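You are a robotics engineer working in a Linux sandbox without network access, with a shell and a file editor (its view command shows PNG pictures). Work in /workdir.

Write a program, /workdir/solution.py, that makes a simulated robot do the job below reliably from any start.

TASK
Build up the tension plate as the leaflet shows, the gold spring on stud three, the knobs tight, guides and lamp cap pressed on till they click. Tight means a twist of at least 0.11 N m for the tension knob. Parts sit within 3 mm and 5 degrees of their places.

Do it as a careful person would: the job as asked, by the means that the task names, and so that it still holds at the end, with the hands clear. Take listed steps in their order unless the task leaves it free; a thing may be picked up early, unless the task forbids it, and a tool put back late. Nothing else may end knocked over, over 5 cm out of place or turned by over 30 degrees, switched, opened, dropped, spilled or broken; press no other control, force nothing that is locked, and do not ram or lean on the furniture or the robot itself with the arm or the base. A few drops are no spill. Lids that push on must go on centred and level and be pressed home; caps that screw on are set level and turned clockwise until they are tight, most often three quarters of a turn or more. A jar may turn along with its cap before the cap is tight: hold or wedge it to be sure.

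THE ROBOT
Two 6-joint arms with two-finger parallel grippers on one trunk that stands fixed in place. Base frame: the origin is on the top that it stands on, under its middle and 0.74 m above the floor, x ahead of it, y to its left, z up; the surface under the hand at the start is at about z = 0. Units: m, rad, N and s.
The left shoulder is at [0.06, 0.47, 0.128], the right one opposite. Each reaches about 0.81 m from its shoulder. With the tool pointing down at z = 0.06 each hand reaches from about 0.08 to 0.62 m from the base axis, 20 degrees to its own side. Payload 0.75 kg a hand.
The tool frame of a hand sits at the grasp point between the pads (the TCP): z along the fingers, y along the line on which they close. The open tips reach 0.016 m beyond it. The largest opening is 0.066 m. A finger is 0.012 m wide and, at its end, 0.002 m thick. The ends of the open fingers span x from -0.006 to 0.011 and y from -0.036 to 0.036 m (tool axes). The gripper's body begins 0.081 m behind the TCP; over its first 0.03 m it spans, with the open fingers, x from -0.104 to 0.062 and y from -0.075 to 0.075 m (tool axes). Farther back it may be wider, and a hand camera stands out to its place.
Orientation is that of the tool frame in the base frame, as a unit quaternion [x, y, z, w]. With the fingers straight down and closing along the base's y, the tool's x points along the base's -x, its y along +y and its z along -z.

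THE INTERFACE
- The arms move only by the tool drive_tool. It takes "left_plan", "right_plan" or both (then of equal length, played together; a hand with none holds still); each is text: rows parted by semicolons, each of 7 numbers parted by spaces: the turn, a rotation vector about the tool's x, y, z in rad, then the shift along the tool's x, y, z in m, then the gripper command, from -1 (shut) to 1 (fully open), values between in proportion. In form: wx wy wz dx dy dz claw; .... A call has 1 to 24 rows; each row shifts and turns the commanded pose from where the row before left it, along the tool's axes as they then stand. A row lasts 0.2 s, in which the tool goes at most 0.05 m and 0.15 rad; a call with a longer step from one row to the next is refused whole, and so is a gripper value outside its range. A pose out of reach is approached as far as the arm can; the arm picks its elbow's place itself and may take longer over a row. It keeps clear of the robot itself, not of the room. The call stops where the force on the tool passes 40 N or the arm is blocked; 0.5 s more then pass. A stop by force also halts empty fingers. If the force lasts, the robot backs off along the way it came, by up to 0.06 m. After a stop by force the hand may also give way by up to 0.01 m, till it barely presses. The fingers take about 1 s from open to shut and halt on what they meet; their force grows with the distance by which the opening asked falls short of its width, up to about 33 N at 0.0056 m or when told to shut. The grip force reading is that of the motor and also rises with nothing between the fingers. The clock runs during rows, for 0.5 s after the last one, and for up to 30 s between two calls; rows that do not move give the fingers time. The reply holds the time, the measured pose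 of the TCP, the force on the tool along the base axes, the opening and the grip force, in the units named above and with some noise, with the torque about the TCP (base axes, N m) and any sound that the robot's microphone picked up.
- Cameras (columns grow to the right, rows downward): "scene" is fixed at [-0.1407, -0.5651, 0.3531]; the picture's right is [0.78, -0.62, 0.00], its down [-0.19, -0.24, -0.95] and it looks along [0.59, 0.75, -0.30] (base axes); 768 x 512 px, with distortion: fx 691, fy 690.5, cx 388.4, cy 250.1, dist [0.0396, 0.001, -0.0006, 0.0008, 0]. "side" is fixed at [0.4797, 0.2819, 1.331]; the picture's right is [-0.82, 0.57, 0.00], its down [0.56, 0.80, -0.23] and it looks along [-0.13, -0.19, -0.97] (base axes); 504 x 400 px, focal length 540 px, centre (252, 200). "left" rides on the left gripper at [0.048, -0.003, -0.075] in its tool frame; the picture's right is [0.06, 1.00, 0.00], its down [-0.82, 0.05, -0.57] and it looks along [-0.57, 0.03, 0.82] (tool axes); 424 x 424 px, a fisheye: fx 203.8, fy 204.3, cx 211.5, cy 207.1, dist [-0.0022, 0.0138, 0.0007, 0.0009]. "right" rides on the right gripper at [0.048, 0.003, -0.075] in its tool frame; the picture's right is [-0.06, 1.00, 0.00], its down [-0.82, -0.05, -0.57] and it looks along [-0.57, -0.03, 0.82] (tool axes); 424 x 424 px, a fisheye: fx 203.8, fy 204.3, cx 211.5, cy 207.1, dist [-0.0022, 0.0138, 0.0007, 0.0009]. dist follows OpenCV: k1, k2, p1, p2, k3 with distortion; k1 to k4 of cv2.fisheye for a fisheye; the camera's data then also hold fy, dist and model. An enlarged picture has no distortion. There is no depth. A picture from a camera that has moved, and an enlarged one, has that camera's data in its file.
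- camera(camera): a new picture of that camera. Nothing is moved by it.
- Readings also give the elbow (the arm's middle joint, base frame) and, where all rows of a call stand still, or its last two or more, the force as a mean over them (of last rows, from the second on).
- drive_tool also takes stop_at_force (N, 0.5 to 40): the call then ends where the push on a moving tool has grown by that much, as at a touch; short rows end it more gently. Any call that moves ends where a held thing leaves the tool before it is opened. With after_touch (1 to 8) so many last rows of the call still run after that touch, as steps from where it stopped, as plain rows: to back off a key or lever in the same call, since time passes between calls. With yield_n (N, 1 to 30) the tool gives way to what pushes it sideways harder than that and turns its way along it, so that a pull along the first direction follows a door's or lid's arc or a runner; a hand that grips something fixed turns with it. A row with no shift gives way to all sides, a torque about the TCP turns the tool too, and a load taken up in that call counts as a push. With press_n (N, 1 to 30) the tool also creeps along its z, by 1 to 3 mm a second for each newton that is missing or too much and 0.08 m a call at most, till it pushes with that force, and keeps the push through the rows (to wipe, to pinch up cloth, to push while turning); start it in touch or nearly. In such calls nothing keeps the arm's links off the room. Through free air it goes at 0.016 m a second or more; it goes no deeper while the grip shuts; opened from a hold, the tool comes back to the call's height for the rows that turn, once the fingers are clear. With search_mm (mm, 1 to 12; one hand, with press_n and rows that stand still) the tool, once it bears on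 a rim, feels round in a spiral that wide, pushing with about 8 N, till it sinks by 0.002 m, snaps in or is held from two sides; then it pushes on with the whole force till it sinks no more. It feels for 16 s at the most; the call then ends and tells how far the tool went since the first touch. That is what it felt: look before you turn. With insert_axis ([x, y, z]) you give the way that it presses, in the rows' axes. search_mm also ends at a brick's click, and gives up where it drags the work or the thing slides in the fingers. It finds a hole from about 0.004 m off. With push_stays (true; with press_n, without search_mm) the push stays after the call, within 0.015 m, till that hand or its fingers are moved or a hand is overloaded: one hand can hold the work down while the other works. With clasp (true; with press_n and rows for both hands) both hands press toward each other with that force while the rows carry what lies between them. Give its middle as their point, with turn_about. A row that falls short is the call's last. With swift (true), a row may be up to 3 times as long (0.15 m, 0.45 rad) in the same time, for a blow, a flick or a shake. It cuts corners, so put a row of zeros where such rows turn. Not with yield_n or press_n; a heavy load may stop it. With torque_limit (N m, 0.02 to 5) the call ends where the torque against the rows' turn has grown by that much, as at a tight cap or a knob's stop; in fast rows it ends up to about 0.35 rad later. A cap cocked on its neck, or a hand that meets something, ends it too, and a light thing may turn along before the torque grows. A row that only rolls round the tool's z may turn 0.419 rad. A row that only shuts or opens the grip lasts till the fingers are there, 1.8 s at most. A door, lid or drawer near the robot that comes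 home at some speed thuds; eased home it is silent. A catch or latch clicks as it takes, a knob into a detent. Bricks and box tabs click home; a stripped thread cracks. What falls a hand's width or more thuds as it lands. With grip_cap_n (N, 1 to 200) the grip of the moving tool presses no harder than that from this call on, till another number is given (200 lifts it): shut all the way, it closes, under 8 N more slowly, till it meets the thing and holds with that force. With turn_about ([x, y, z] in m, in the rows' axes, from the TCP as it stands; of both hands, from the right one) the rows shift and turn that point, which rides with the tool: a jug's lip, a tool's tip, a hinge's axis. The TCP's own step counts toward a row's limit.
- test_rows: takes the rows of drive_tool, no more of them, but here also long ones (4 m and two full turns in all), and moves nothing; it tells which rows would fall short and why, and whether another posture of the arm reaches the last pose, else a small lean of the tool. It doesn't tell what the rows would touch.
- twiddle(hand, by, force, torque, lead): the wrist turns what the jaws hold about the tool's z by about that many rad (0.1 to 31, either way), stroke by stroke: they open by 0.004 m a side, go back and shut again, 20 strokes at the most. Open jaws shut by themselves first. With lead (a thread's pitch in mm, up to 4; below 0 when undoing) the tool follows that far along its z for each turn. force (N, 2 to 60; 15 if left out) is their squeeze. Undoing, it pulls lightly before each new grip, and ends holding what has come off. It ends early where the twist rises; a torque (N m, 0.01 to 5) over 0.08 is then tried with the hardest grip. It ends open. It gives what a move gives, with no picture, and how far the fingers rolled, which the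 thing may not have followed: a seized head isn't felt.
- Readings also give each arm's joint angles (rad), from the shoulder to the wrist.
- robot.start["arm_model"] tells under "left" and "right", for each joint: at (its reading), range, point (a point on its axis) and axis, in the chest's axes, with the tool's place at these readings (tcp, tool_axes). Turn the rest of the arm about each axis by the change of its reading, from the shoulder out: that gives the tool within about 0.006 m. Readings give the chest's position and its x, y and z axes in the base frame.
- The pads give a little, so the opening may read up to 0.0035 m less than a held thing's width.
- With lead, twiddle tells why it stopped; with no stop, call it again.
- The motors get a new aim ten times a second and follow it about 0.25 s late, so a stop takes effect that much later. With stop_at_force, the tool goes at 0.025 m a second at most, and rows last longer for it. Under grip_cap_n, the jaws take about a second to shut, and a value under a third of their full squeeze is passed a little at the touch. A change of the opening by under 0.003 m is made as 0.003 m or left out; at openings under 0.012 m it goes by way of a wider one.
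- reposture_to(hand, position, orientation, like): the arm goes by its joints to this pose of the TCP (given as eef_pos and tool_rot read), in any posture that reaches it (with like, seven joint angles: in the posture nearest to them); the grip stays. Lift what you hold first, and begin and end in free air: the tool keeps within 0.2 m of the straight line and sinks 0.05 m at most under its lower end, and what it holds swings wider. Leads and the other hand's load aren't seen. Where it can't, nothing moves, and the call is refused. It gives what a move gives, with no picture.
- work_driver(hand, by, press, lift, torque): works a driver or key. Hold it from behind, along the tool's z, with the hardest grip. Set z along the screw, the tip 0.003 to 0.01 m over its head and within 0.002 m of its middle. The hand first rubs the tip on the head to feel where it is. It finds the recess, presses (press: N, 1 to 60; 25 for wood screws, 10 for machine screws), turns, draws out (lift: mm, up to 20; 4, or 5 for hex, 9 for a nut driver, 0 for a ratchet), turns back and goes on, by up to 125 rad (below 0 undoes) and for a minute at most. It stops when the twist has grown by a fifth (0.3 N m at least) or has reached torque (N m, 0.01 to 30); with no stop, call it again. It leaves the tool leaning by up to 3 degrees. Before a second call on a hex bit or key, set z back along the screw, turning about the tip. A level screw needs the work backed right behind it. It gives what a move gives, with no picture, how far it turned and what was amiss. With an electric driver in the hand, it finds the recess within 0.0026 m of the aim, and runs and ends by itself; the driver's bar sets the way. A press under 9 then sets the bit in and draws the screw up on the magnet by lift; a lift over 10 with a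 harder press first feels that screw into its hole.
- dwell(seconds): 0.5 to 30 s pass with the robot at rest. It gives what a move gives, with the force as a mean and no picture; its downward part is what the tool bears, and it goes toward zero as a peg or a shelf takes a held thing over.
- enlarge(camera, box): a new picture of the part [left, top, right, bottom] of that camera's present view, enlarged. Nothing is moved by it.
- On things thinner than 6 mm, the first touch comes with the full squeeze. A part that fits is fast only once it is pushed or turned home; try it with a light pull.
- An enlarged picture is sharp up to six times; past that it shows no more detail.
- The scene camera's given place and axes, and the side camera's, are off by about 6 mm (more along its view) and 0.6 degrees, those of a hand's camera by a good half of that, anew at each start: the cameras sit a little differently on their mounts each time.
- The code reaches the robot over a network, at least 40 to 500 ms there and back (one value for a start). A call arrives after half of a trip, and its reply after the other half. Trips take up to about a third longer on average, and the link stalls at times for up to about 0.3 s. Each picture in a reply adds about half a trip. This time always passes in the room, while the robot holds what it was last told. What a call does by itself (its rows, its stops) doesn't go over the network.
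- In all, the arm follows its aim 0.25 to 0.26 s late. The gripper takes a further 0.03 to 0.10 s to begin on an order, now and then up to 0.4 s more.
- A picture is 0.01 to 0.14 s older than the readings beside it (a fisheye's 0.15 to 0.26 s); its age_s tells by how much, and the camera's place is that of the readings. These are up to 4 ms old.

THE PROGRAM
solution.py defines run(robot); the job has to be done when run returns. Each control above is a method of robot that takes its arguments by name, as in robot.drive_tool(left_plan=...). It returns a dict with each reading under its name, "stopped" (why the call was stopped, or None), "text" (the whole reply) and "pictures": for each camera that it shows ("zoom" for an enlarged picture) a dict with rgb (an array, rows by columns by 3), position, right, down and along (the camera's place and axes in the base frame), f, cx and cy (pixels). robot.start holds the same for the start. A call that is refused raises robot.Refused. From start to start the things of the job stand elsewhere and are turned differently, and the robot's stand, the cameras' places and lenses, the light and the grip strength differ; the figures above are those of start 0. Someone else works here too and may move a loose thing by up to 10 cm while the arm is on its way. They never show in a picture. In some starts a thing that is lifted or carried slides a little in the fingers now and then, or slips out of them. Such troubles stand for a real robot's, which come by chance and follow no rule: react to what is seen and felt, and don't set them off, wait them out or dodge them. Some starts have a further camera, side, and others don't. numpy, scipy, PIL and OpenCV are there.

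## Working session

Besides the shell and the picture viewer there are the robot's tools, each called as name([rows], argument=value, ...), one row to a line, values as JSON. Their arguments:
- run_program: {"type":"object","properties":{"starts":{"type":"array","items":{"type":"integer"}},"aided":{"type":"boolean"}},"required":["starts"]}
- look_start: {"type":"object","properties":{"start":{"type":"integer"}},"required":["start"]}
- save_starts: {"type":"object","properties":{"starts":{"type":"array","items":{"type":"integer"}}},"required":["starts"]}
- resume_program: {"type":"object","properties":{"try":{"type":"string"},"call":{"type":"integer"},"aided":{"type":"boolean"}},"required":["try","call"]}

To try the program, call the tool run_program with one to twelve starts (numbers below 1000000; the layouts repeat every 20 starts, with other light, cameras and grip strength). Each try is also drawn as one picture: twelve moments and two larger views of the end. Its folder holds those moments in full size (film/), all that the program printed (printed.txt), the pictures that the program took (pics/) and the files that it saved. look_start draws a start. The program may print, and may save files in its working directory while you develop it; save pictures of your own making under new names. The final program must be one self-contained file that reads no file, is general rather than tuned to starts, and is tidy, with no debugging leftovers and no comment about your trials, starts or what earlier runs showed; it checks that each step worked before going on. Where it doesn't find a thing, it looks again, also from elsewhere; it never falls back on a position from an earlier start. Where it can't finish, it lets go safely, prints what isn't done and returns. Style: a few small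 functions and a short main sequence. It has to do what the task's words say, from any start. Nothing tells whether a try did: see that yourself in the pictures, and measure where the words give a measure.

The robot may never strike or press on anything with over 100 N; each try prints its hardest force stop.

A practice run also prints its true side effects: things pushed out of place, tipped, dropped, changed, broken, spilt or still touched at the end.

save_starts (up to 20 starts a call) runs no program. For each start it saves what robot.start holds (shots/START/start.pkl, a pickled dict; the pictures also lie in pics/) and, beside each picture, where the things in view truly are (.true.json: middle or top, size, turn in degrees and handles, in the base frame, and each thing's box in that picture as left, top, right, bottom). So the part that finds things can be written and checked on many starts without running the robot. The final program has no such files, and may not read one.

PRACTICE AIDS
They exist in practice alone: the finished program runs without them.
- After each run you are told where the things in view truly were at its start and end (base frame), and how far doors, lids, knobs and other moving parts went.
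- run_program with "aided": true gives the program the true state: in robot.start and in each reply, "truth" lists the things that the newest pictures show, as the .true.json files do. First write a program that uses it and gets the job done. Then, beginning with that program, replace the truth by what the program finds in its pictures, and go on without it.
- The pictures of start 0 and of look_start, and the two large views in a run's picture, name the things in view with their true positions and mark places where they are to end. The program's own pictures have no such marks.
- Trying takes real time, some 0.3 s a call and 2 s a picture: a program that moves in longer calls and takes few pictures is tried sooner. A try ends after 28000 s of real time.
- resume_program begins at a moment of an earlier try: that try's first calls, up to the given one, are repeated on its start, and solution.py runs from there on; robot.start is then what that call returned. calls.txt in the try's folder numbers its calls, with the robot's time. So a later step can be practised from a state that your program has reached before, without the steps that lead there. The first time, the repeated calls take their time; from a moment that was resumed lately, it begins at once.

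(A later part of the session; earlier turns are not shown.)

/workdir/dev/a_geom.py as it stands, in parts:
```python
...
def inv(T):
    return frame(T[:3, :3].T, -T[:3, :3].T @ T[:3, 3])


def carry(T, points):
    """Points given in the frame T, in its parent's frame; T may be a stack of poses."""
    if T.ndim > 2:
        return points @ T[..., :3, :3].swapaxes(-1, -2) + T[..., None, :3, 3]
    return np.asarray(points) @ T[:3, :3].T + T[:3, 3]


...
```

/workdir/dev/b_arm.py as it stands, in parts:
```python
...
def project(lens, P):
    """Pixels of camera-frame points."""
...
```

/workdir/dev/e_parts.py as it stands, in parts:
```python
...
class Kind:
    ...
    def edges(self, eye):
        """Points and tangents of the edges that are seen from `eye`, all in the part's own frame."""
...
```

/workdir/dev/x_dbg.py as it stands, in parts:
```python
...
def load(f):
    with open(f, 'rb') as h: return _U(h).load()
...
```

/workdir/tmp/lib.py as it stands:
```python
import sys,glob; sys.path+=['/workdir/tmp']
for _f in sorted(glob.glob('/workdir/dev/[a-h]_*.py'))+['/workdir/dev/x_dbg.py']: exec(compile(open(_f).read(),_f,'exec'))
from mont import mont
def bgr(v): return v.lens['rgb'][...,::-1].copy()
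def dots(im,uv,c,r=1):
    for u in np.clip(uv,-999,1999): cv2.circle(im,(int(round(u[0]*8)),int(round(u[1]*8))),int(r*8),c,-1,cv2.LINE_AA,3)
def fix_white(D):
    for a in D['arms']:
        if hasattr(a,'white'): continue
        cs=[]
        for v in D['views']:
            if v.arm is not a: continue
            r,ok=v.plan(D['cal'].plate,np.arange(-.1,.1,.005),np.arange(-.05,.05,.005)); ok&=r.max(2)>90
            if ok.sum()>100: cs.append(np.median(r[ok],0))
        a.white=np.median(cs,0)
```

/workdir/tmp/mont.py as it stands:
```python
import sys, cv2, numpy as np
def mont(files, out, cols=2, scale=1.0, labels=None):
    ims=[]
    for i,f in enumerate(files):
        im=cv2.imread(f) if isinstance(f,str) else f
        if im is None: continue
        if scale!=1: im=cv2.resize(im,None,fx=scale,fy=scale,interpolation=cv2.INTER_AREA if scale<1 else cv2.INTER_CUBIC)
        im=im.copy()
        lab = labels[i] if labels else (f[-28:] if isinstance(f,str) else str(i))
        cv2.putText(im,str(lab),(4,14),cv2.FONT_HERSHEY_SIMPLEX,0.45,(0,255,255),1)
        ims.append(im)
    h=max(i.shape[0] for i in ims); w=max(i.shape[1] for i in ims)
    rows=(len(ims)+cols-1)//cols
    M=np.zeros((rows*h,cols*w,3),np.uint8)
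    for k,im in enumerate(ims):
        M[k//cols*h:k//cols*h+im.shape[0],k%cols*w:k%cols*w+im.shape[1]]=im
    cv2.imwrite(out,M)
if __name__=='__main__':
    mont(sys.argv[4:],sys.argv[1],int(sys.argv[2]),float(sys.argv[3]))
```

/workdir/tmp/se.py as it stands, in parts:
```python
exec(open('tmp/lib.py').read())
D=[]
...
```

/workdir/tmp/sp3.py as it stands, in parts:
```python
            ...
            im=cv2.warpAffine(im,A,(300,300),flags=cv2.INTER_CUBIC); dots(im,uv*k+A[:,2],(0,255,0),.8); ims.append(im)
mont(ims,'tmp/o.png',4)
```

```bash
cd /workdir && grep -A200 'TROUBLE tension disc on stud 2' runs/030_start110/dbg.txt | grep -v '   plate \[' | cut -c1-200 | head -48; ls runs/030_start110/film
```

```text
[272 646] TROUBLE tension disc on stud 2 a part slipped out of the left hand
[278 665]    whole plate [ 0.4  -0.25 -0.53 -1.63 -1.54 -0.98] [1.   0.89 0.91 1.  ]
[285 681]   inspect tension disc right [-2.88  1.58  2.9  -0.14  0.02 -0.  ] 0.08
[291 699] measured tension disc spot [327.85 295.69  20.  ] foot [326.7  295.9   26.94] axis [ 0. -0.  1.] [0.77 0.12]
[291 699]  route 2.6 left 0 left 0 least 0.7
[293 703]   grasp left lean 0 stretch 0.336 moved [-0.02 -0.09 -0.3 ] 0.79
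[298 711]    at [ 0.12 -0.14 -0.2 ] False
[301 716]    load tension disc [ 3.17 -0.1  14.65] change [ 0.11 -0.1  -0.15 -0.1   0.1   0.  ] 0.72 0.0296
[301 716]   insert left cost 4.0 stretch 0.567 lean 0
[306 731]    load tension disc [ 3.23 -0.09 14.65] change [-0.06  0.    0.    0.18  0.38 -0.  ] 0.77 0.0296
[312 741]    gate [-0.63 -1.36  3.85] tilt [-0.12 -0.06]
[314 744]    down [ 0.09 -1.85 -0.32] of 37.2 [0.2, -1.2, 10.2] None
[315 748]    search [ -0.14   1.65 -10.09] ['the left tool went since the first touch: [-0.0001, 0.0032, -0.0096]', 'stopped in row 8 (left hand): it sank and bears again, or is held from two sides; t
[320 755]    down [-0.16  0.93 -9.97] of 37.2 [-1.5, 2.9, -0.9] STOP
[330 779]   inspect tension disc right [-0.75  0.87  0.07 -0.22  0.05 -0.  ] 0.77
[330 779] DONE; next tension disc on stud 3 real 850 cpu 24
[361 846] parts 0.05 14 [('silver spring', array([ 343.55, -302.67])), ('gold spring', array([ 341.78, -237.06])), ('thread guide', array([ 354.27, -124.85])), ('spring seat', array([400.25, 298.47]))
[366 859] measured tension disc spot [324.92 208.32  20.  ] foot [323.62 208.57  18.12] axis [-0.   -0.01  1.  ] [0.69 0.08]
[366 859]  route 0.1 left 0 left 0 least 0.1
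[368 862]   grasp left lean 0 stretch 0.384 moved [ 0.18 -0.26 -0.28] 0.72
[371 868]    at [-0.75  1.71 15.23] STOP
[373 871]    at [-0.51  1.52 15.23] STOP
[373 871] TROUBLE tension disc on stud 3 something stands in the way of the fingers beside the tension disc
[380 892]    whole plate [ 0.09  0.01 -0.5  -1.58 -1.67 -1.06] [1.   0.86 0.91 1.  ]
[387 904]   inspect tension disc left [-1.36 -2.21 -7.64 -0.09 -0.01 -0.  ] 0.09
[392 918] measured tension disc spot [323.62 208.55  22.12] foot [323.92 208.39  17.61] axis [-0.  0.  1.] [0.7  0.09]
[392 918]  route 100.1 left 0 left 0 least 100.1
[394 921]   grasp left lean 0 stretch 0.384 moved [-0.03 -0.02 -0.05] 0.73
[396 925]    at [-0.4  -0.28 15.53] STOP
[398 928]    at [ 0.01 -0.46 11.72] STOP
[398 928] TROUBLE tension disc on stud 3 something stands in the way of the fingers beside the tension disc
[405 954]    whole plate [ 0.  0. -0.  0.  0. -0.] [0. 0. 0. 0.]
[405 954]    whole plate [  -37.89   144.27    -0.86     3.75    -1.41 -1500.  ] [0. 0. 0. 0.]
[407 961]    whole plate [    5.35   157.36    -0.24     3.21    -1.49 -1337.96] [0.   0.03 0.93 0.  ]
[407 961]    whole plate [ 104.5   152.32   -1.27   -1.94    4.34 1054.69] [0.07 0.03 0.   0.54]
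[410 972]    whole plate [  90.29  140.77   -0.07   -2.35   -2.1  1193.61] [0.01 0.   0.03 0.03]
[410 972]    whole plate [ 0.69  0.73  0.11  2.58  1.01 -1.88] [0.26 0.97 0.93 0.  ]
[413 983]    whole plate [ 0.17  0.09 -1.09 -1.09  0.41  1.24] [0.41 0.92 0.16 0.  ]
[413 983]    whole plate [ 131.17   32.26    2.48    3.63  -13.34 1107.69] [0.15 0.05 0.19 0.08]
[416 992]    whole plate [ 134.02   23.05   -0.59   -5.09   -0.57 1028.14] [0.01 0.   0.05 0.05]
[416 992]    whole plate [  56.25   55.85   -0.64   -2.06   -5.16 1565.8 ] [0.45 0.   0.   1.  ]
[418 997]    whole plate [  55.69   55.91   -0.87   -5.41   -1.46 1567.95] [0.53 0.03 0.01 0.89]
[418 997]    whole plate [94.43  0.82 -0.29  2.96 -2.74 -3.34] [0.47 0.14 0.59 0.  ]
[418 997] TROUBLE tension disc on stud 3 the plate can not be found again
[424 1016]    whole plate [ 0.36 -0.18 -0.42 -1.06 -1.67  0.15] [0.41 0.95 0.18 0.  ]
[424 1016]    whole plate [ 132.43   31.31    0.55   -0.59   -3.63 1068.92] [0.16 0.   0.14 0.11]
[427 1027]    whole plate [ 131.23   25.72    0.1    -3.95   -1.44 1075.87] [0.11 0.03 0.15 0.03]
[427 1027]    whole plate [87.82  0.34 -0.59  1.7  -3.16 -1.76] [0.42 0.11 0.61 0.  ]
00_0s.png
01_40s.png
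02_94s.png
03_148s.png
04_219s.png
05_312s.png
06_484s.png
07_672s.png
08_831s.png
09_972s.png
10_1208s.png
11_1401s.png
```

View /workdir/runs/030_start110/film.png

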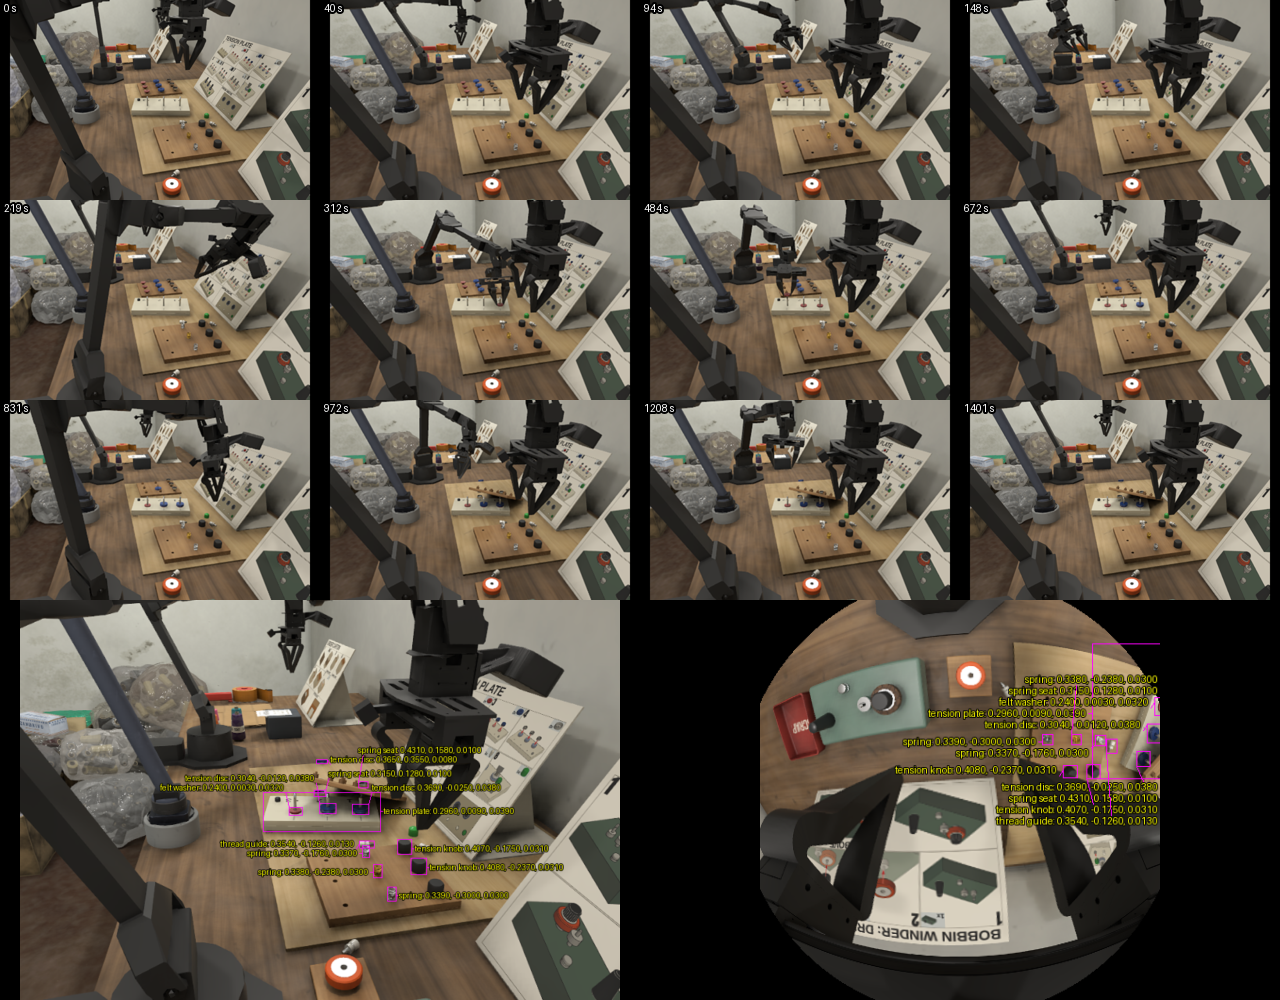

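```bash
cd /workdir && cat > tmp/s3.py <<'EOF'
# usage: s3.py dir:lo-hi[:tags] ...   draws saved views
exec(open('tmp/lib.py').read())
ims=[]; W=int(os.environ.get('W',320))
def draw(view,kind,poses,n):
    im=bgr(view)
    for P,c in zip(poses,((0,255,0),)):
        T=inv(view.eye)@P
        pts,_=kind.edges(inv(T)[:3,3]); dots(im,project(view.lens,carry(T,pts[::2])),c,.9)
    im=cv2.resize(im,(W,W),interpolation=cv2.INTER_AREA); cv2.putText(im,str(n),(5,16),0,.5,(0,255,255),1); ims.append(im)
for a in sys.argv[1:]:
    a=a.split(':'); S=load(glob.glob(f'runs/{a[0]}/seen.pkl' if '_' in a[0] else f'runs/*_start{a[0]}/seen.pkl')[-1]); lo,hi=map(int,a[1].split('-'))
    for n,tag,d in S:
        if not lo<=n<=hi or (len(a)>2 and tag not in a[2]): continue
        name=f'{a[0]} {n} {tag}'
        if tag in('offer','inspect','measure'):
            for v in d[0]: draw(v,d[1],d[3:],name)
        if tag=='unseen':
            for v in d[0]: draw(v,d[1],[],name)
        if tag in('grasp','load'): draw(d[0],d[1],d[3:],name)
c=min(1280//W,len(ims))
cv2.imwrite('tmp/o.png',np.vstack([np.hstack([i for i in (ims+[ims[0]*0]*8)[k:k+c]]) for k in range(0,len(ims),c)]))
EOF
grep -A12 -E 'parts (0|-0)' runs/030_start112/dbg.txt | grep -v '   plate \[' | cut -c1-150 | head -12;  grep -E 'measured|not seen| at |grasp|route' runs/030_start101/dbg.txt | tail -22 | cut -c1-150 | head -14
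```

```text
[227 467] parts 0.05 18 [('tension disc', array([336.12, 271.52])), ('silver spring', array([355.34, -74.29])), ('felt washer', array([272.06, 296.98]
[232 479] measured felt washer spot [272.06 296.98  20.  ] foot [272.55 297.56  15.53] axis [ 0.01 -0.    1.  ] [0.76]
[232 479]  route 0.0 left 0 left 0 least 0.0
[234 482]   grasp left lean 0 stretch 0.29 moved [ 0.03 -0.03 -0.11] 0.8
[237 486]    at [-0.59 -1.24 10.79] STOP
[241 491]    at [ 1.28 -2.19 10.66] STOP
[241 491] TROUBLE felt washer on stud 3 something stands in the way of the fingers beside the felt washer
[249 515]    whole plate [ 1.51 -0.31  0.87 -0.    1.2  -0.41] [1. 1. 1. 1.]
[256 527]   inspect felt washer left [-0.43  0.2   0.1  -0.04 -0.06 -0.  ] 0.04
[261 538] measured felt washer spot [272.57 297.56  17.53] foot [271.51 297.22  15.25] axis [ 0. -0.  1.] [0.73]
[261 538]  route 100.0 left 0 left 0 least 100.0
[838 1917] measured silver spring spot [281.1  30.7  20. ] foot [274.78  36.58  11.86] axis [ 0.7  -0.72 -0.01] [0.28 0.42]
[838 1917]  route 1.7 right -90 left 0 least 0.0
[843 1937]   grasp right lean 0 stretch 0.557 moved [ 0.9   0.18 -0.08] 0.32
[849 1947]    at [-0.43  0.15  0.06] False
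[863 1982]   grasp left lean 19 stretch 0.484 moved [-1.77 -0.09  0.16] 0.7
[869 1991]    at [ 0.43  0.1  -0.29] False
[902 2086] measured silver spring spot [296.13   0.32  11.06] foot [290.49   9.9   11.44] axis [ 0.48 -0.88  0.01] [0.31 0.4 ]
[902 2086]  route 0.1 right -90 left 0 least 0.1
[907 2106]   grasp right lean 0 stretch 0.538 moved [ 0.4  -0.56  0.28] 0.37
[912 2115]    at [ 0.03  0.14 -1.1 ] False
[926 2151]   grasp left lean 18 stretch 0.489 moved [-2.38 -0.19  0.24] 0.72
[932 2160]    at [-0.52  0.46 -1.25] False
[965 2256] measured silver spring spot [285.83   6.44  11.51] foot [285.92   8.13   7.47] axis [0.03 0.   1.  ] [0.31 0.32]
[965 2256]  route 0.1 left 0 left 0 least 0.1
```

```bash
cd /workdir && python3 tmp/s3.py 110:362-369 112:228-235 112:420-438:measure 107:2340-2383:unseen 2>&1 | tail -3; grep -E 'not seen|measured' runs/030_start107/dbg.txt | tail -n +3 | cut -c1-150 | sed -n '1,4p;9,22p'
```

```text
[149 387] measured felt washer spot [294.37 349.36  20.  ] foot [291.54 353.06  26.99] axis [ 0.   -0.01  1.  ] [0.77]
[174 442]    search [ -0.32   0.6  -38.61] ['the left tool went since the first touch: [-0.0013, 0.0013, -0.0373]', 'stopped in row 8 (left hand): it 
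[189 475] measured felt washer spot [297.37 413.36  20.  ] foot [294.96 415.02  27.22] axis [-0.   -0.01  1.  ] [0.81]
[227 566] not seen felt washer [234.39  24.19   9.03] [None, None]
[417 974] measured felt washer spot [299.43 363.49  20.  ] foot [299.45 364.19  22.35] axis [0.   0.01 1.  ] [0.34]
[442 1032]    search [ 0.19  0.99 -5.95] ['the left tool went since the first touch: [-0.0009, 0.0016, -0.0031]', 'stopped in row 8 (left hand): it sa
[460 1068] measured tension disc spot [358.11 289.85  20.  ] foot [356.1  287.24  26.54] axis [-0.03  0.01  1.  ] [0.69 0.19]
[499 1143] measured tension disc spot [361.43 345.49  20.  ] foot [359.42 349.4   26.78] axis [-0.03  0.01  1.  ] [0.7  0.21]
[538 1218] measured tension disc spot [364.43 410.49  20.  ] foot [362.63 411.21  26.86] axis [-0.04  0.01  1.  ] [0.7  0.17]
[561 1258]    search [ -0.38  -0.4  -38.19] ['the left tool went since the first touch: [-0.0005, 0.0006, -0.036]', 'stopped in row 8 (left hand): it 
[574 1283] measured spring seat spot [431.61 287.35  20.  ] foot [424.71 283.16  27.14] axis [0. 0. 1.] [0.83 0.75]
[613 1358] measured spring seat spot [435.18 341.24  20.  ] foot [427.43 345.42  27.05] axis [ 0. -0.  1.] [0.81 0.73]
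[642 1425] measured spring seat spot [438.43 406.49  20.  ] foot [430.14 407.04  27.24] axis [ 0. -0.  1.] [0.83 0.73]
[711 1560] measured spring seat spot [431.46 334.36  20.  ] foot [428.29 333.12  24.68] axis [ 0. -0.  1.] [0.25 0.25]
[746 1635] not seen spring seat [295.17  25.5   20.  ] [None, None]
[752 1653] not seen spring seat [345.47 -58.48  20.  ] ['silver spring', 'silver spring']
[758 1670] not seen spring seat [435.98 163.28  20.  ] ['thread guide', 'thread guide']
[764 1688] not seen spring seat [446.97 -34.48  20.  ] ['thread guide', 'thread guide']
```

View /workdir/tmp/o.png

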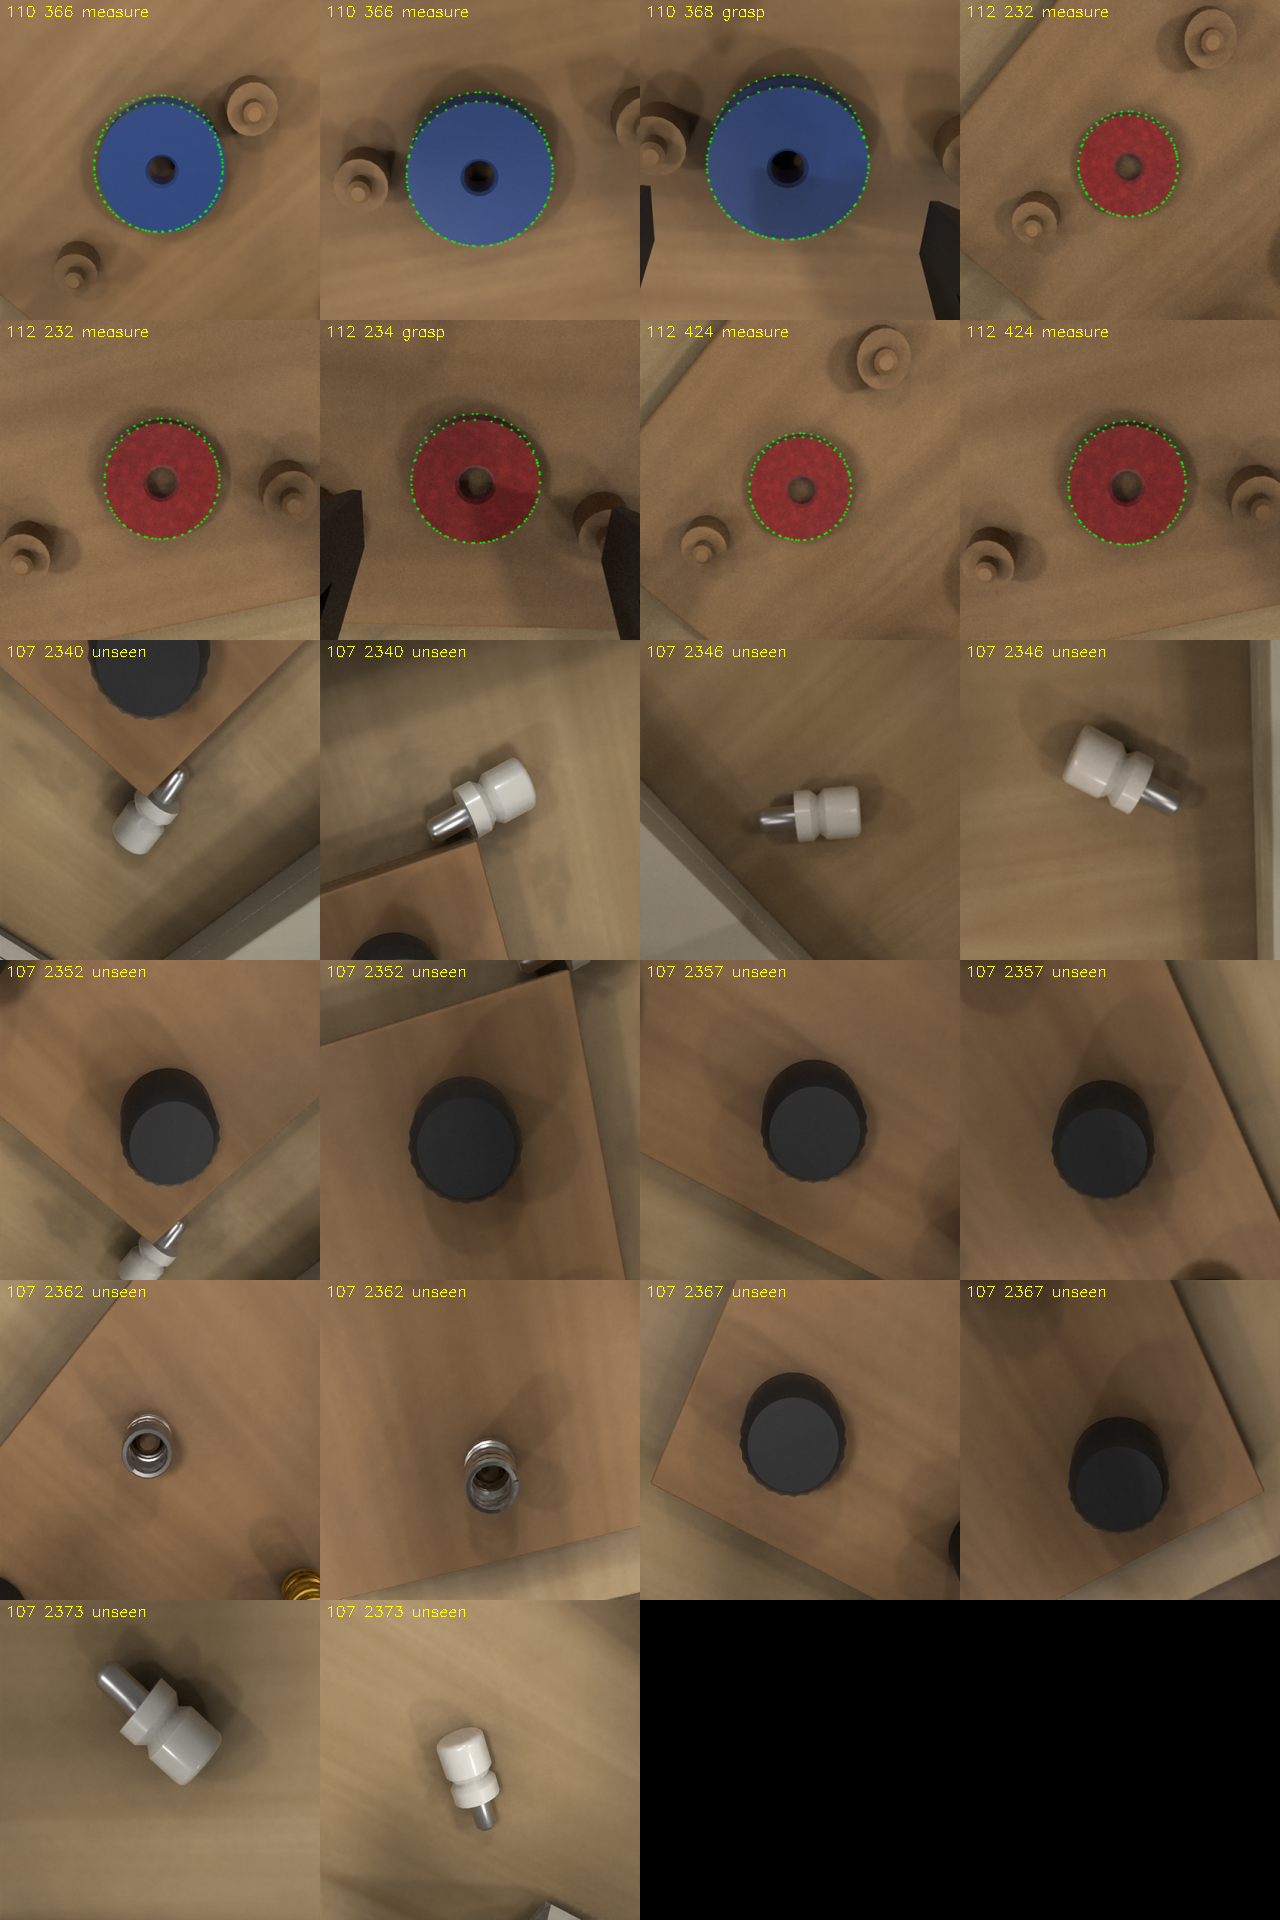

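```bash
cd /workdir && grep -A14 -E '^\[838 ' runs/030_start101/dbg.txt | cut -c1-170 | head -13; python3 tmp/s3.py 101:834-872
```

```text
[838 1917] measured silver spring spot [281.1  30.7  20. ] foot [274.78  36.58  11.86] axis [ 0.7  -0.72 -0.01] [0.28 0.42]
[838 1917]  route 1.7 right -90 left 0 least 0.0
[843 1937]   grasp right lean 0 stretch 0.557 moved [ 0.9   0.18 -0.08] 0.32
[849 1947]    at [-0.43  0.15  0.06] False
[852 1952]    load silver spring [ 3.79  0.08 11.39] change [0.13 0.08 0.24 0.08 0.25 0.  ] 0.41 0.0108
[856 1965]    load silver spring [ 4.52 -0.09 12.01] change [ 0.63 -0.18 -0.72  0.92 -0.05  0.  ] 0.33 0.0108
[861 1976]    offered [-1.76 -0.36  1.04  1.18 -0.3  -0.  ] 0.58
[863 1982]   grasp left lean 19 stretch 0.484 moved [-1.77 -0.09  0.16] 0.7
[869 1991]    at [ 0.43  0.1  -0.29] False
[870 1994] TROUBLE silver spring on stud 2 the fingers missed the silver spring
[876 2014]    whole plate [-0.71 -1.38  0.35 -4.1  -2.88  3.93] [0.92 0.   0.95 1.  ]
[876 2014]    whole plate [-0.53  1.29  2.8   5.15 -2.56  3.82] [0.91 0.19 0.92 1.  ]
[879 2024]    whole plate [-0.94  0.76  0.2   5.83  5.61 -3.33] [0.99 1.   0.96 0.81]
```

View /workdir/tmp/o.png

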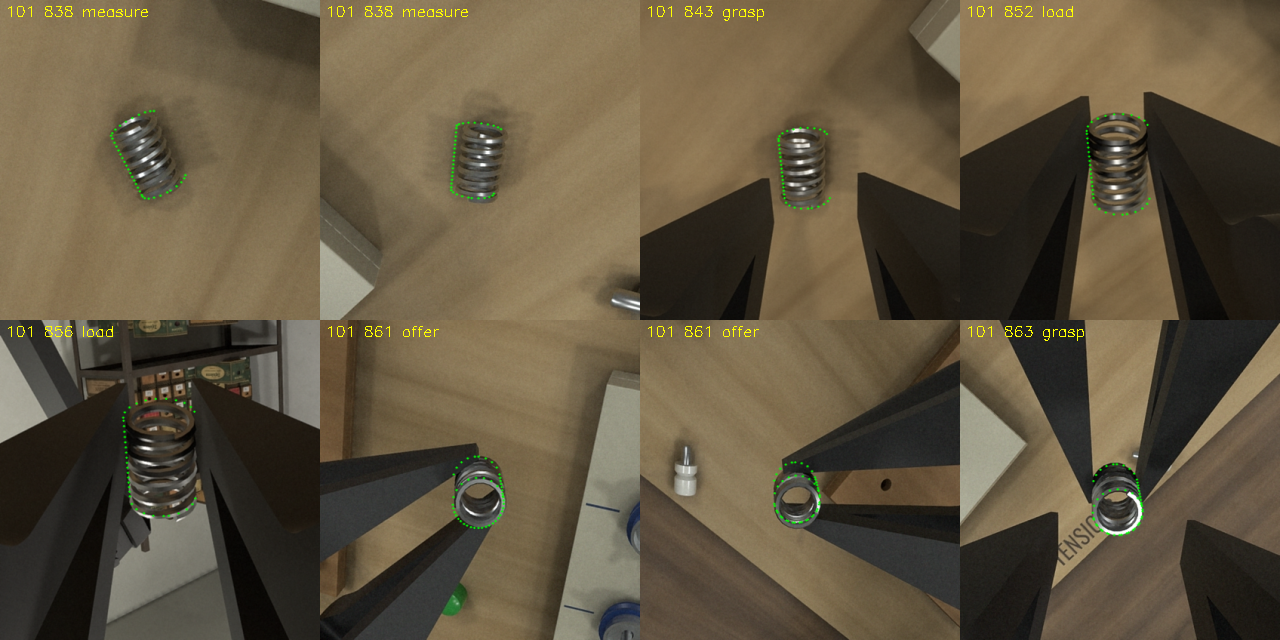

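```bash
cd /workdir && grep -B11 -A3 'hole 1 the fingers missed' runs/030_start106/dbg.txt | cut -c1-170; echo; grep -A22 'hole 2 the thread guide is not held' runs/030_start114/dbg.txt | grep -v 'plate \['| cut -c1-170;  python3 tmp/s3.py 106:1120-1180:offer,grasp,load 106:1270-1270 113:1199-1199 113:1241-1241 114:1331-1338:load 104:1430-1430
```

```text
[1104 2398]    stroke 7 rise -5.4 q6 2.05 [-1.    0.7  -1.2  -0.01  0.04 -0.06] 0.0229 stopped in row 3 (left hand): the torque grew by the amount asked; the
[1114 2414]     centred [-0.62  2.56  1.55] [ 0.38 -0.19 -1.4 ]
[1119 2422]    twist 0.03 [0.   0.19 0.19]
[1125 2436]    plate [ 1.48  0.62 -0.01  0.28  0.37  2.  ] [1.   0.92 0.86 0.73] 0.8
[1128 2439]    plate [ 0.21 -0.85  0.25 -1.53  0.9   2.59] [0.91 1.   0.96 0.41] 1.0
[1128 2439]   inspect tension knob left [-0.33  0.8  -5.38 -0.21 -0.12 -0.  ] 0.71
[1128 2439] DONE; next thread guide in hole 1 real 3737 cpu 54
[1133 2451] measured thread guide spot [189.22 192.09  20.  ] foot [183.64 178.7   13.55] axis [0.44 0.9  0.03] [0.17 0.68]
[1133 2451]  route 8.9 right -120 left 5 least 1.2
[1138 2470]   grasp right lean 30 stretch 0.565 moved [-0.35 -0.15 -0.62] 0.67
[1144 2478]    at [-0.12  0.02  0.63] False
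[1145 2480] TROUBLE thread guide in hole 1 the fingers missed the thread guide
[1153 2506]    whole plate [ 0.02 -0.04  0.27  1.61 -2.83 -0.04] [1.   0.95 1.   1.  ]
[1157 2513]    plate [-0.38  0.48 -0.45 -0.02 -1.09 -1.63] [0.76 0.   0.5  0.7 ] 0.66
[1160 2517]    plate [ 0.36 -0.83 -0.15 -0.59 -0.51  1.29] [0.42 0.03 0.51 0.7 ] 0.76

[1338 2613] TROUBLE thread guide in hole 2 the thread guide is not held properly
[1350 2654]    touch [147.36  93.77   0.62] [-0.3, 0.9, -0.1] STOP
[1351 2655]    touch [147.98  92.33   0.69] [0.2, 0.5, 0.1] STOP
[1359 2666]   inspect thread guide left [ 2.02 -2.18  7.67 -0.12 -0.46  0.  ] 0.07
[1364 2676] not seen thread guide [147.81  92.43  14.14] ['silver spring', 'silver spring']
[1370 2692] measured thread guide spot [ 242.11 -146.85   20.  ] foot [ 256.55 -146.36   13.72] axis [-1.   -0.04 -0.05] [0.17 0.53]
[1370 2692]  route 0.1 right -90 left 0 least 0.1
[1374 2707]   grasp right lean 0 stretch 0.389 moved [-0.43  0.23  0.04] 0.6
[1377 2710]    at [ 0.56 -0.22 11.45] STOP
[1379 2713]    at [ 0.79  0.65 11.51] STOP
[1379 2713] TROUBLE thread guide in hole 2 something stands in the way of the fingers beside the thread guide
[1394 2747]   inspect thread guide left [ 1.83 -1.9   8.09  0.15  0.85 -0.  ] 0.07
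[1400 2762] measured thread guide spot [ 243.13 -146.9    13.09] foot [ 256.68 -145.98   13.91] axis [-1.   -0.05 -0.01] [0.17 0.6 ]
[1400 2762]  route 100.1 right -90 left 0 least 2.7
[1402 2766]  relay 12 12.3 right 1 -105 [-0.5   0.87  0.    0.35 -0.21  0.01]
[1406 2786]   grasp right lean 15 stretch 0.413 moved [ 0.04 -0.03 -0.27] 0.6
[1411 2793]    at [0.35 0.45 0.33] False
```

View /workdir/tmp/o.png

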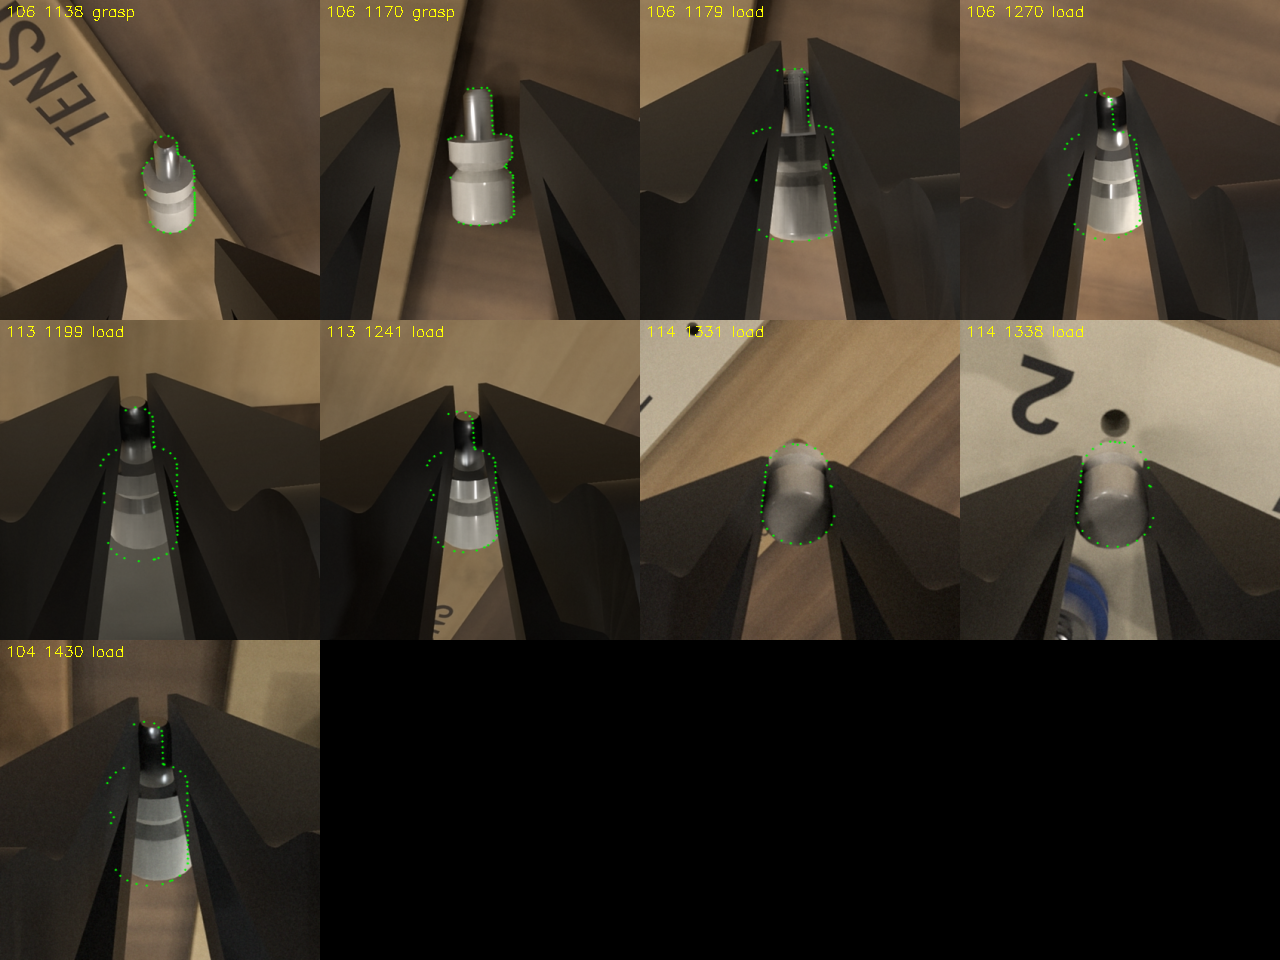

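```bash
cd /workdir && grep -B22 -A38 -m1 'hole 2 the thread guide does not sit' runs/030_start104/dbg.txt | grep -v 'plate \[' | cut -c1-150; python3 - <<'EOF'
import pickle
for s in (104,113):
    for n,name,kw,r in pickle.load(open(f'runs/030_start{s}/log.pkl','rb')):
        st=str(r.get('stopped'))
        if 'force' in st and 'stop_at_force' not in kw: print(s,n,r['t'],st[:150])
EOF
grep -h twist runs/030*/dbg.txt | cut -c1-120
```

```text
[1292 2892]   insert left cost 0.1 stretch 0.497 lean 0
[1298 2906]    load thread guide [ 4.66 -0.37 30.29] change [-0.08 -0.24 -0.3  -0.46  0.86 -0.  ] 0.46 0.0113
[1303 2915]    felt [ 7.11 -4.27 -0.02] []
[1310 2927]    gate [-0.5  -0.31  1.74] tilt [ 0.18 -1.28]
[1313 2931]    down [ 0.27 -1.34  0.14] of 9.2 [-0.1, 0.1, 0.1] STOP
[1314 2949]    search [ 0.29  0.14 -3.59] ['the left tool went since the first touch: [-0.0012, 0.0032, -0.0039]']
[1314 2949]    down [ 0.29  0.14 -3.59] of 9.2 [-1.3, 0.0, 6.8] None
[1322 2964]   inspect thread guide left [ 0.31  0.52  5.97 -1.83 -1.14 -0.  ] 0.78
[1330 2980]    top left lean 1 [ 0.69 -2.35  7.8 ] [ 1.9  -0.9   7.4   0.05 -0.06 -0.03]
[1331 2982]    press 8 [ 0.99 -2.25  7.7 ] [-0.83 -0.79  5.85 -0.07 -0.07 -0.01] []
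[1332 2984]    press 13 [ 2.23 -2.62  7.4 ] [ 0.78 -0.76 12.52  0.   -0.06 -0.03] []
[1333 2986]    press 18 [ 2.58 -2.79  7.29] [ 0.03 -1.28 16.85  0.09 -0.1   0.04] []
[1334 2988]    press 23 [ 3.23 -2.99  7.17] [ 0.7   0.18 22.33  0.06 -0.17 -0.02] []
[1335 2991]    press 28 [ 3.22 -2.99  7.07] [ 0.53 -1.5  26.01  0.05 -0.17 -0.03] []
[1336 2993]    press 32 [ 3.68 -3.27  6.86] [-0.72  0.55 29.92  0.13 -0.17 -0.03] []
[1337 2995]    press 36 [ 3.7  -3.63  6.52] [ 0.41 -0.49 35.18  0.12 -0.23 -0.02] []
[1345 3009]   inspect thread guide left [ 0.48  0.5   4.95  2.22  2.7  -0.  ] 0.69
[1345 3009] TROUBLE thread guide in hole 2 the thread guide does not sit home
[1359 3049]   inspect thread guide left [ 2.32 -1.42  5.37 -1.44 -0.95 -0.  ] 0.48
[1366 3064]    top left lean 0 [-0.45 -0.8   7.2 ] [ 0.8   0.8   0.1   0.03  0.04 -0.02]
[1367 3066]    press 8 [-0.04 -0.44  7.22] [-0.89 -0.16  6.03 -0.02  0.06 -0.06] []
[1368 3068]    press 13 [-0.12  0.07  7.42] [-0.39  0.36 12.64  0.02 -0.03 -0.02] []
[1369 3070]    press 18 [-2.59  1.52  6.32] [-2.07  1.78 16.83  0.05 -0.07 -0.03] []
[1370 3072]    press 23 [-3.63  2.24  5.84] [-0.32  1.16 24.68  0.14  0.   -0.04] []
[1371 3074]    press 28 [-3.69  2.53  5.68] [-1.52  1.59 27.61  0.06 -0.02 -0.01] []
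[1372 3076]    press 32 [-3.87  3.1   5.25] [-0.42  0.29 31.99  0.05 -0.01 -0.05] []
[1373 3079]    press 36 [-4.15  3.4   5.05] [-0.14  0.78 33.04 -0.03 -0.1  -0.03] []
[1381 3094]   inspect thread guide left [ 0.16  0.08  5.17 -0.18 -1.06 -0.  ] 0.6
[1381 3094] TROUBLE thread guide in hole 2 the thread guide does not sit home
[1395 3135]   inspect thread guide left [ 0.51  0.65  3.17 -0.84 -2.43  0.  ] 0.76
[1403 3151]    top left lean 0 [-0.24 -0.15  4.9 ] [-0.1   1.    1.7   0.04 -0.01 -0.01]
[1404 3153]    press 8 [-0.3   0.41  4.91] [-0.76 -0.25  2.19 -0.07 -0.06  0.03] []
[1405 3156]    press 13 [0.1  0.24 4.44] [-0.17 -0.41 14.08  0.08 -0.06  0.  ] []
[1406 3158]    press 18 [-0.35  0.76  2.28] [-0.07 -1.11 15.76 -0.05 -0.08 -0.02] ['heard: snap']
[1413 3170]   inspect thread guide left [ 0.14  0.57  0.84 -0.1  -1.44 -0.01] 0.61
[1413 3170] DONE; next thread guide in hole 3 real 4768 cpu 64
[1419 3187] measured thread guide spot [ 236.93 -275.57   20.  ] foot [ 224.59 -277.76    9.1 ] axis [ 1.    0.06 -0.02] [0.24 0.59]
[1419 3187]  route 2.0 right -90 left 0 least 1.9
[1422 3196]   grasp right lean 0 stretch 0.273 moved [-0.07  0.04 -0.08] 0.77
[1427 3204]    at [-0.14  0.41  0.15] False
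[1430 3209]    load thread guide [ 4.15 -0.86 11.66] change [-0.36 -0.86  0.59  0.3   0.33  0.  ] 0.39 0.0047
[1431 3213] TROUBLE thread guide in hole 3 a part slipped out of the right hand
[1444 3245]   inspect thread guide left [ 1.44 -0.69  7.99 -0.06  0.07  0.  ] 0.02
[1474 3310] parts 0 4 [('lamp cap', array([279.56, -20.05])), ('thread guide', array([ 185.2 , -173.51])), ('tension knob', array([ 292.59, -177.99]))
[1478 3318] measured thread guide spot [ 185.2  -173.51   20.  ] foot [ 197.51 -164.4    16.64] axis [-0.87 -0.5  -0.01] [0.22 0.64]
104 1338 2996.1 stopped in row 3 (left hand): the force on the tool passed its limit at 40 N (the readings are from after the stop); the commanded pose is now the mea
104 1374 3080.2 stopped in row 5 (left hand): the force on the tool passed its limit at 42 N (the readings are from after the stop); the commanded pose is now the mea
113 1343 2545.3 stopped in row 5 (left hand): the force on the tool passed its limit at 40 N (the readings are from after the stop); the commanded pose is now the mea
[842 1568]    twist 0.03 [0.   0.19 0.22]
[975 1840]    twist 0.04 [0.   0.17 0.26 0.22]
[1128 2150]    twist 0.04 [0.   0.13 0.2  0.15 0.24 0.25]
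[769 1678]    twist 0.06 [0.   0.16 0.15 0.19 0.08 0.24 0.2 ]
[962 2164]    twist 0.03 [0.   0.08 0.07 0.1  0.08 0.14 0.14 0.18 0.21]
[1157 2603]    twist 0.05 [0.   0.16 0.09 0.13 0.1  0.13 0.14 0.18 0.22]
[772 1593]    twist 0.05 [0.   0.19 0.18]
[900 1910]    twist 0.07 [0.   0.21 0.22]
[1119 2422]    twist 0.03 [0.   0.19 0.19]
[743 1351]    twist 0.03 [0.   0.17 0.2 ]
[854 1596]    twist 0.04 [0.   0.15 0.2  0.26]
[985 1861]    twist 0.03 [0.   0.15 0.09 0.15 0.2  0.19]
[816 1506]    twist 0.03 [0.   0.17 0.1  0.08 0.05 0.11 0.19 0.23]
[968 1840]    twist 0.03 [0.   0.14 0.17 0.2 ]
[1164 2270]    twist 0.03 [0.   0.15 0.19 0.2 ]
[696 1374]    twist 0.03 [0.   0.19 0.2 ]
[810 1655]    twist 0.03 [0.   0.17 0.19]
[963 2004]    twist 0.04 [0.   0.13 0.16 0.17 0.19 0.24]
```

```bash
cd /workdir && ls runs/030_start118/pics | head -40 | tr '\n' ' '; python3 tmp/mont.py tmp/o.png 4 .75 $(ls runs/030_start118/pics/*zoom*.png | head -4) $(ls runs/030_start105/pics/*zoom*.png | head -8 | tail -4)  $(ls runs/030_start102/pics/*zoom*.png | head -4)
```

```text
000_left.json 000_left.png 000_right.json 000_right.png 000_scene.json 000_scene.png 000_side.json 000_side.png 006_right.json 006_right.png 009_right.json 009_right.png 011_right.json 011_right.png 014_right.json 014_right.png 015_zoom.json 015_zoom.png 017_right.json 017_right.png 018_zoom.json 018_zoom.png 021_right.json 021_right.png 022_zoom.json 022_zoom.png 024_right.json 024_right.png 025_zoom.json 025_zoom.png 029_right.json 029_right.png 032_right.json 032_right.png 034_right.json 034_right.png 037_right.json 037_right.png 038_zoom.json 038_zoom.png 
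```

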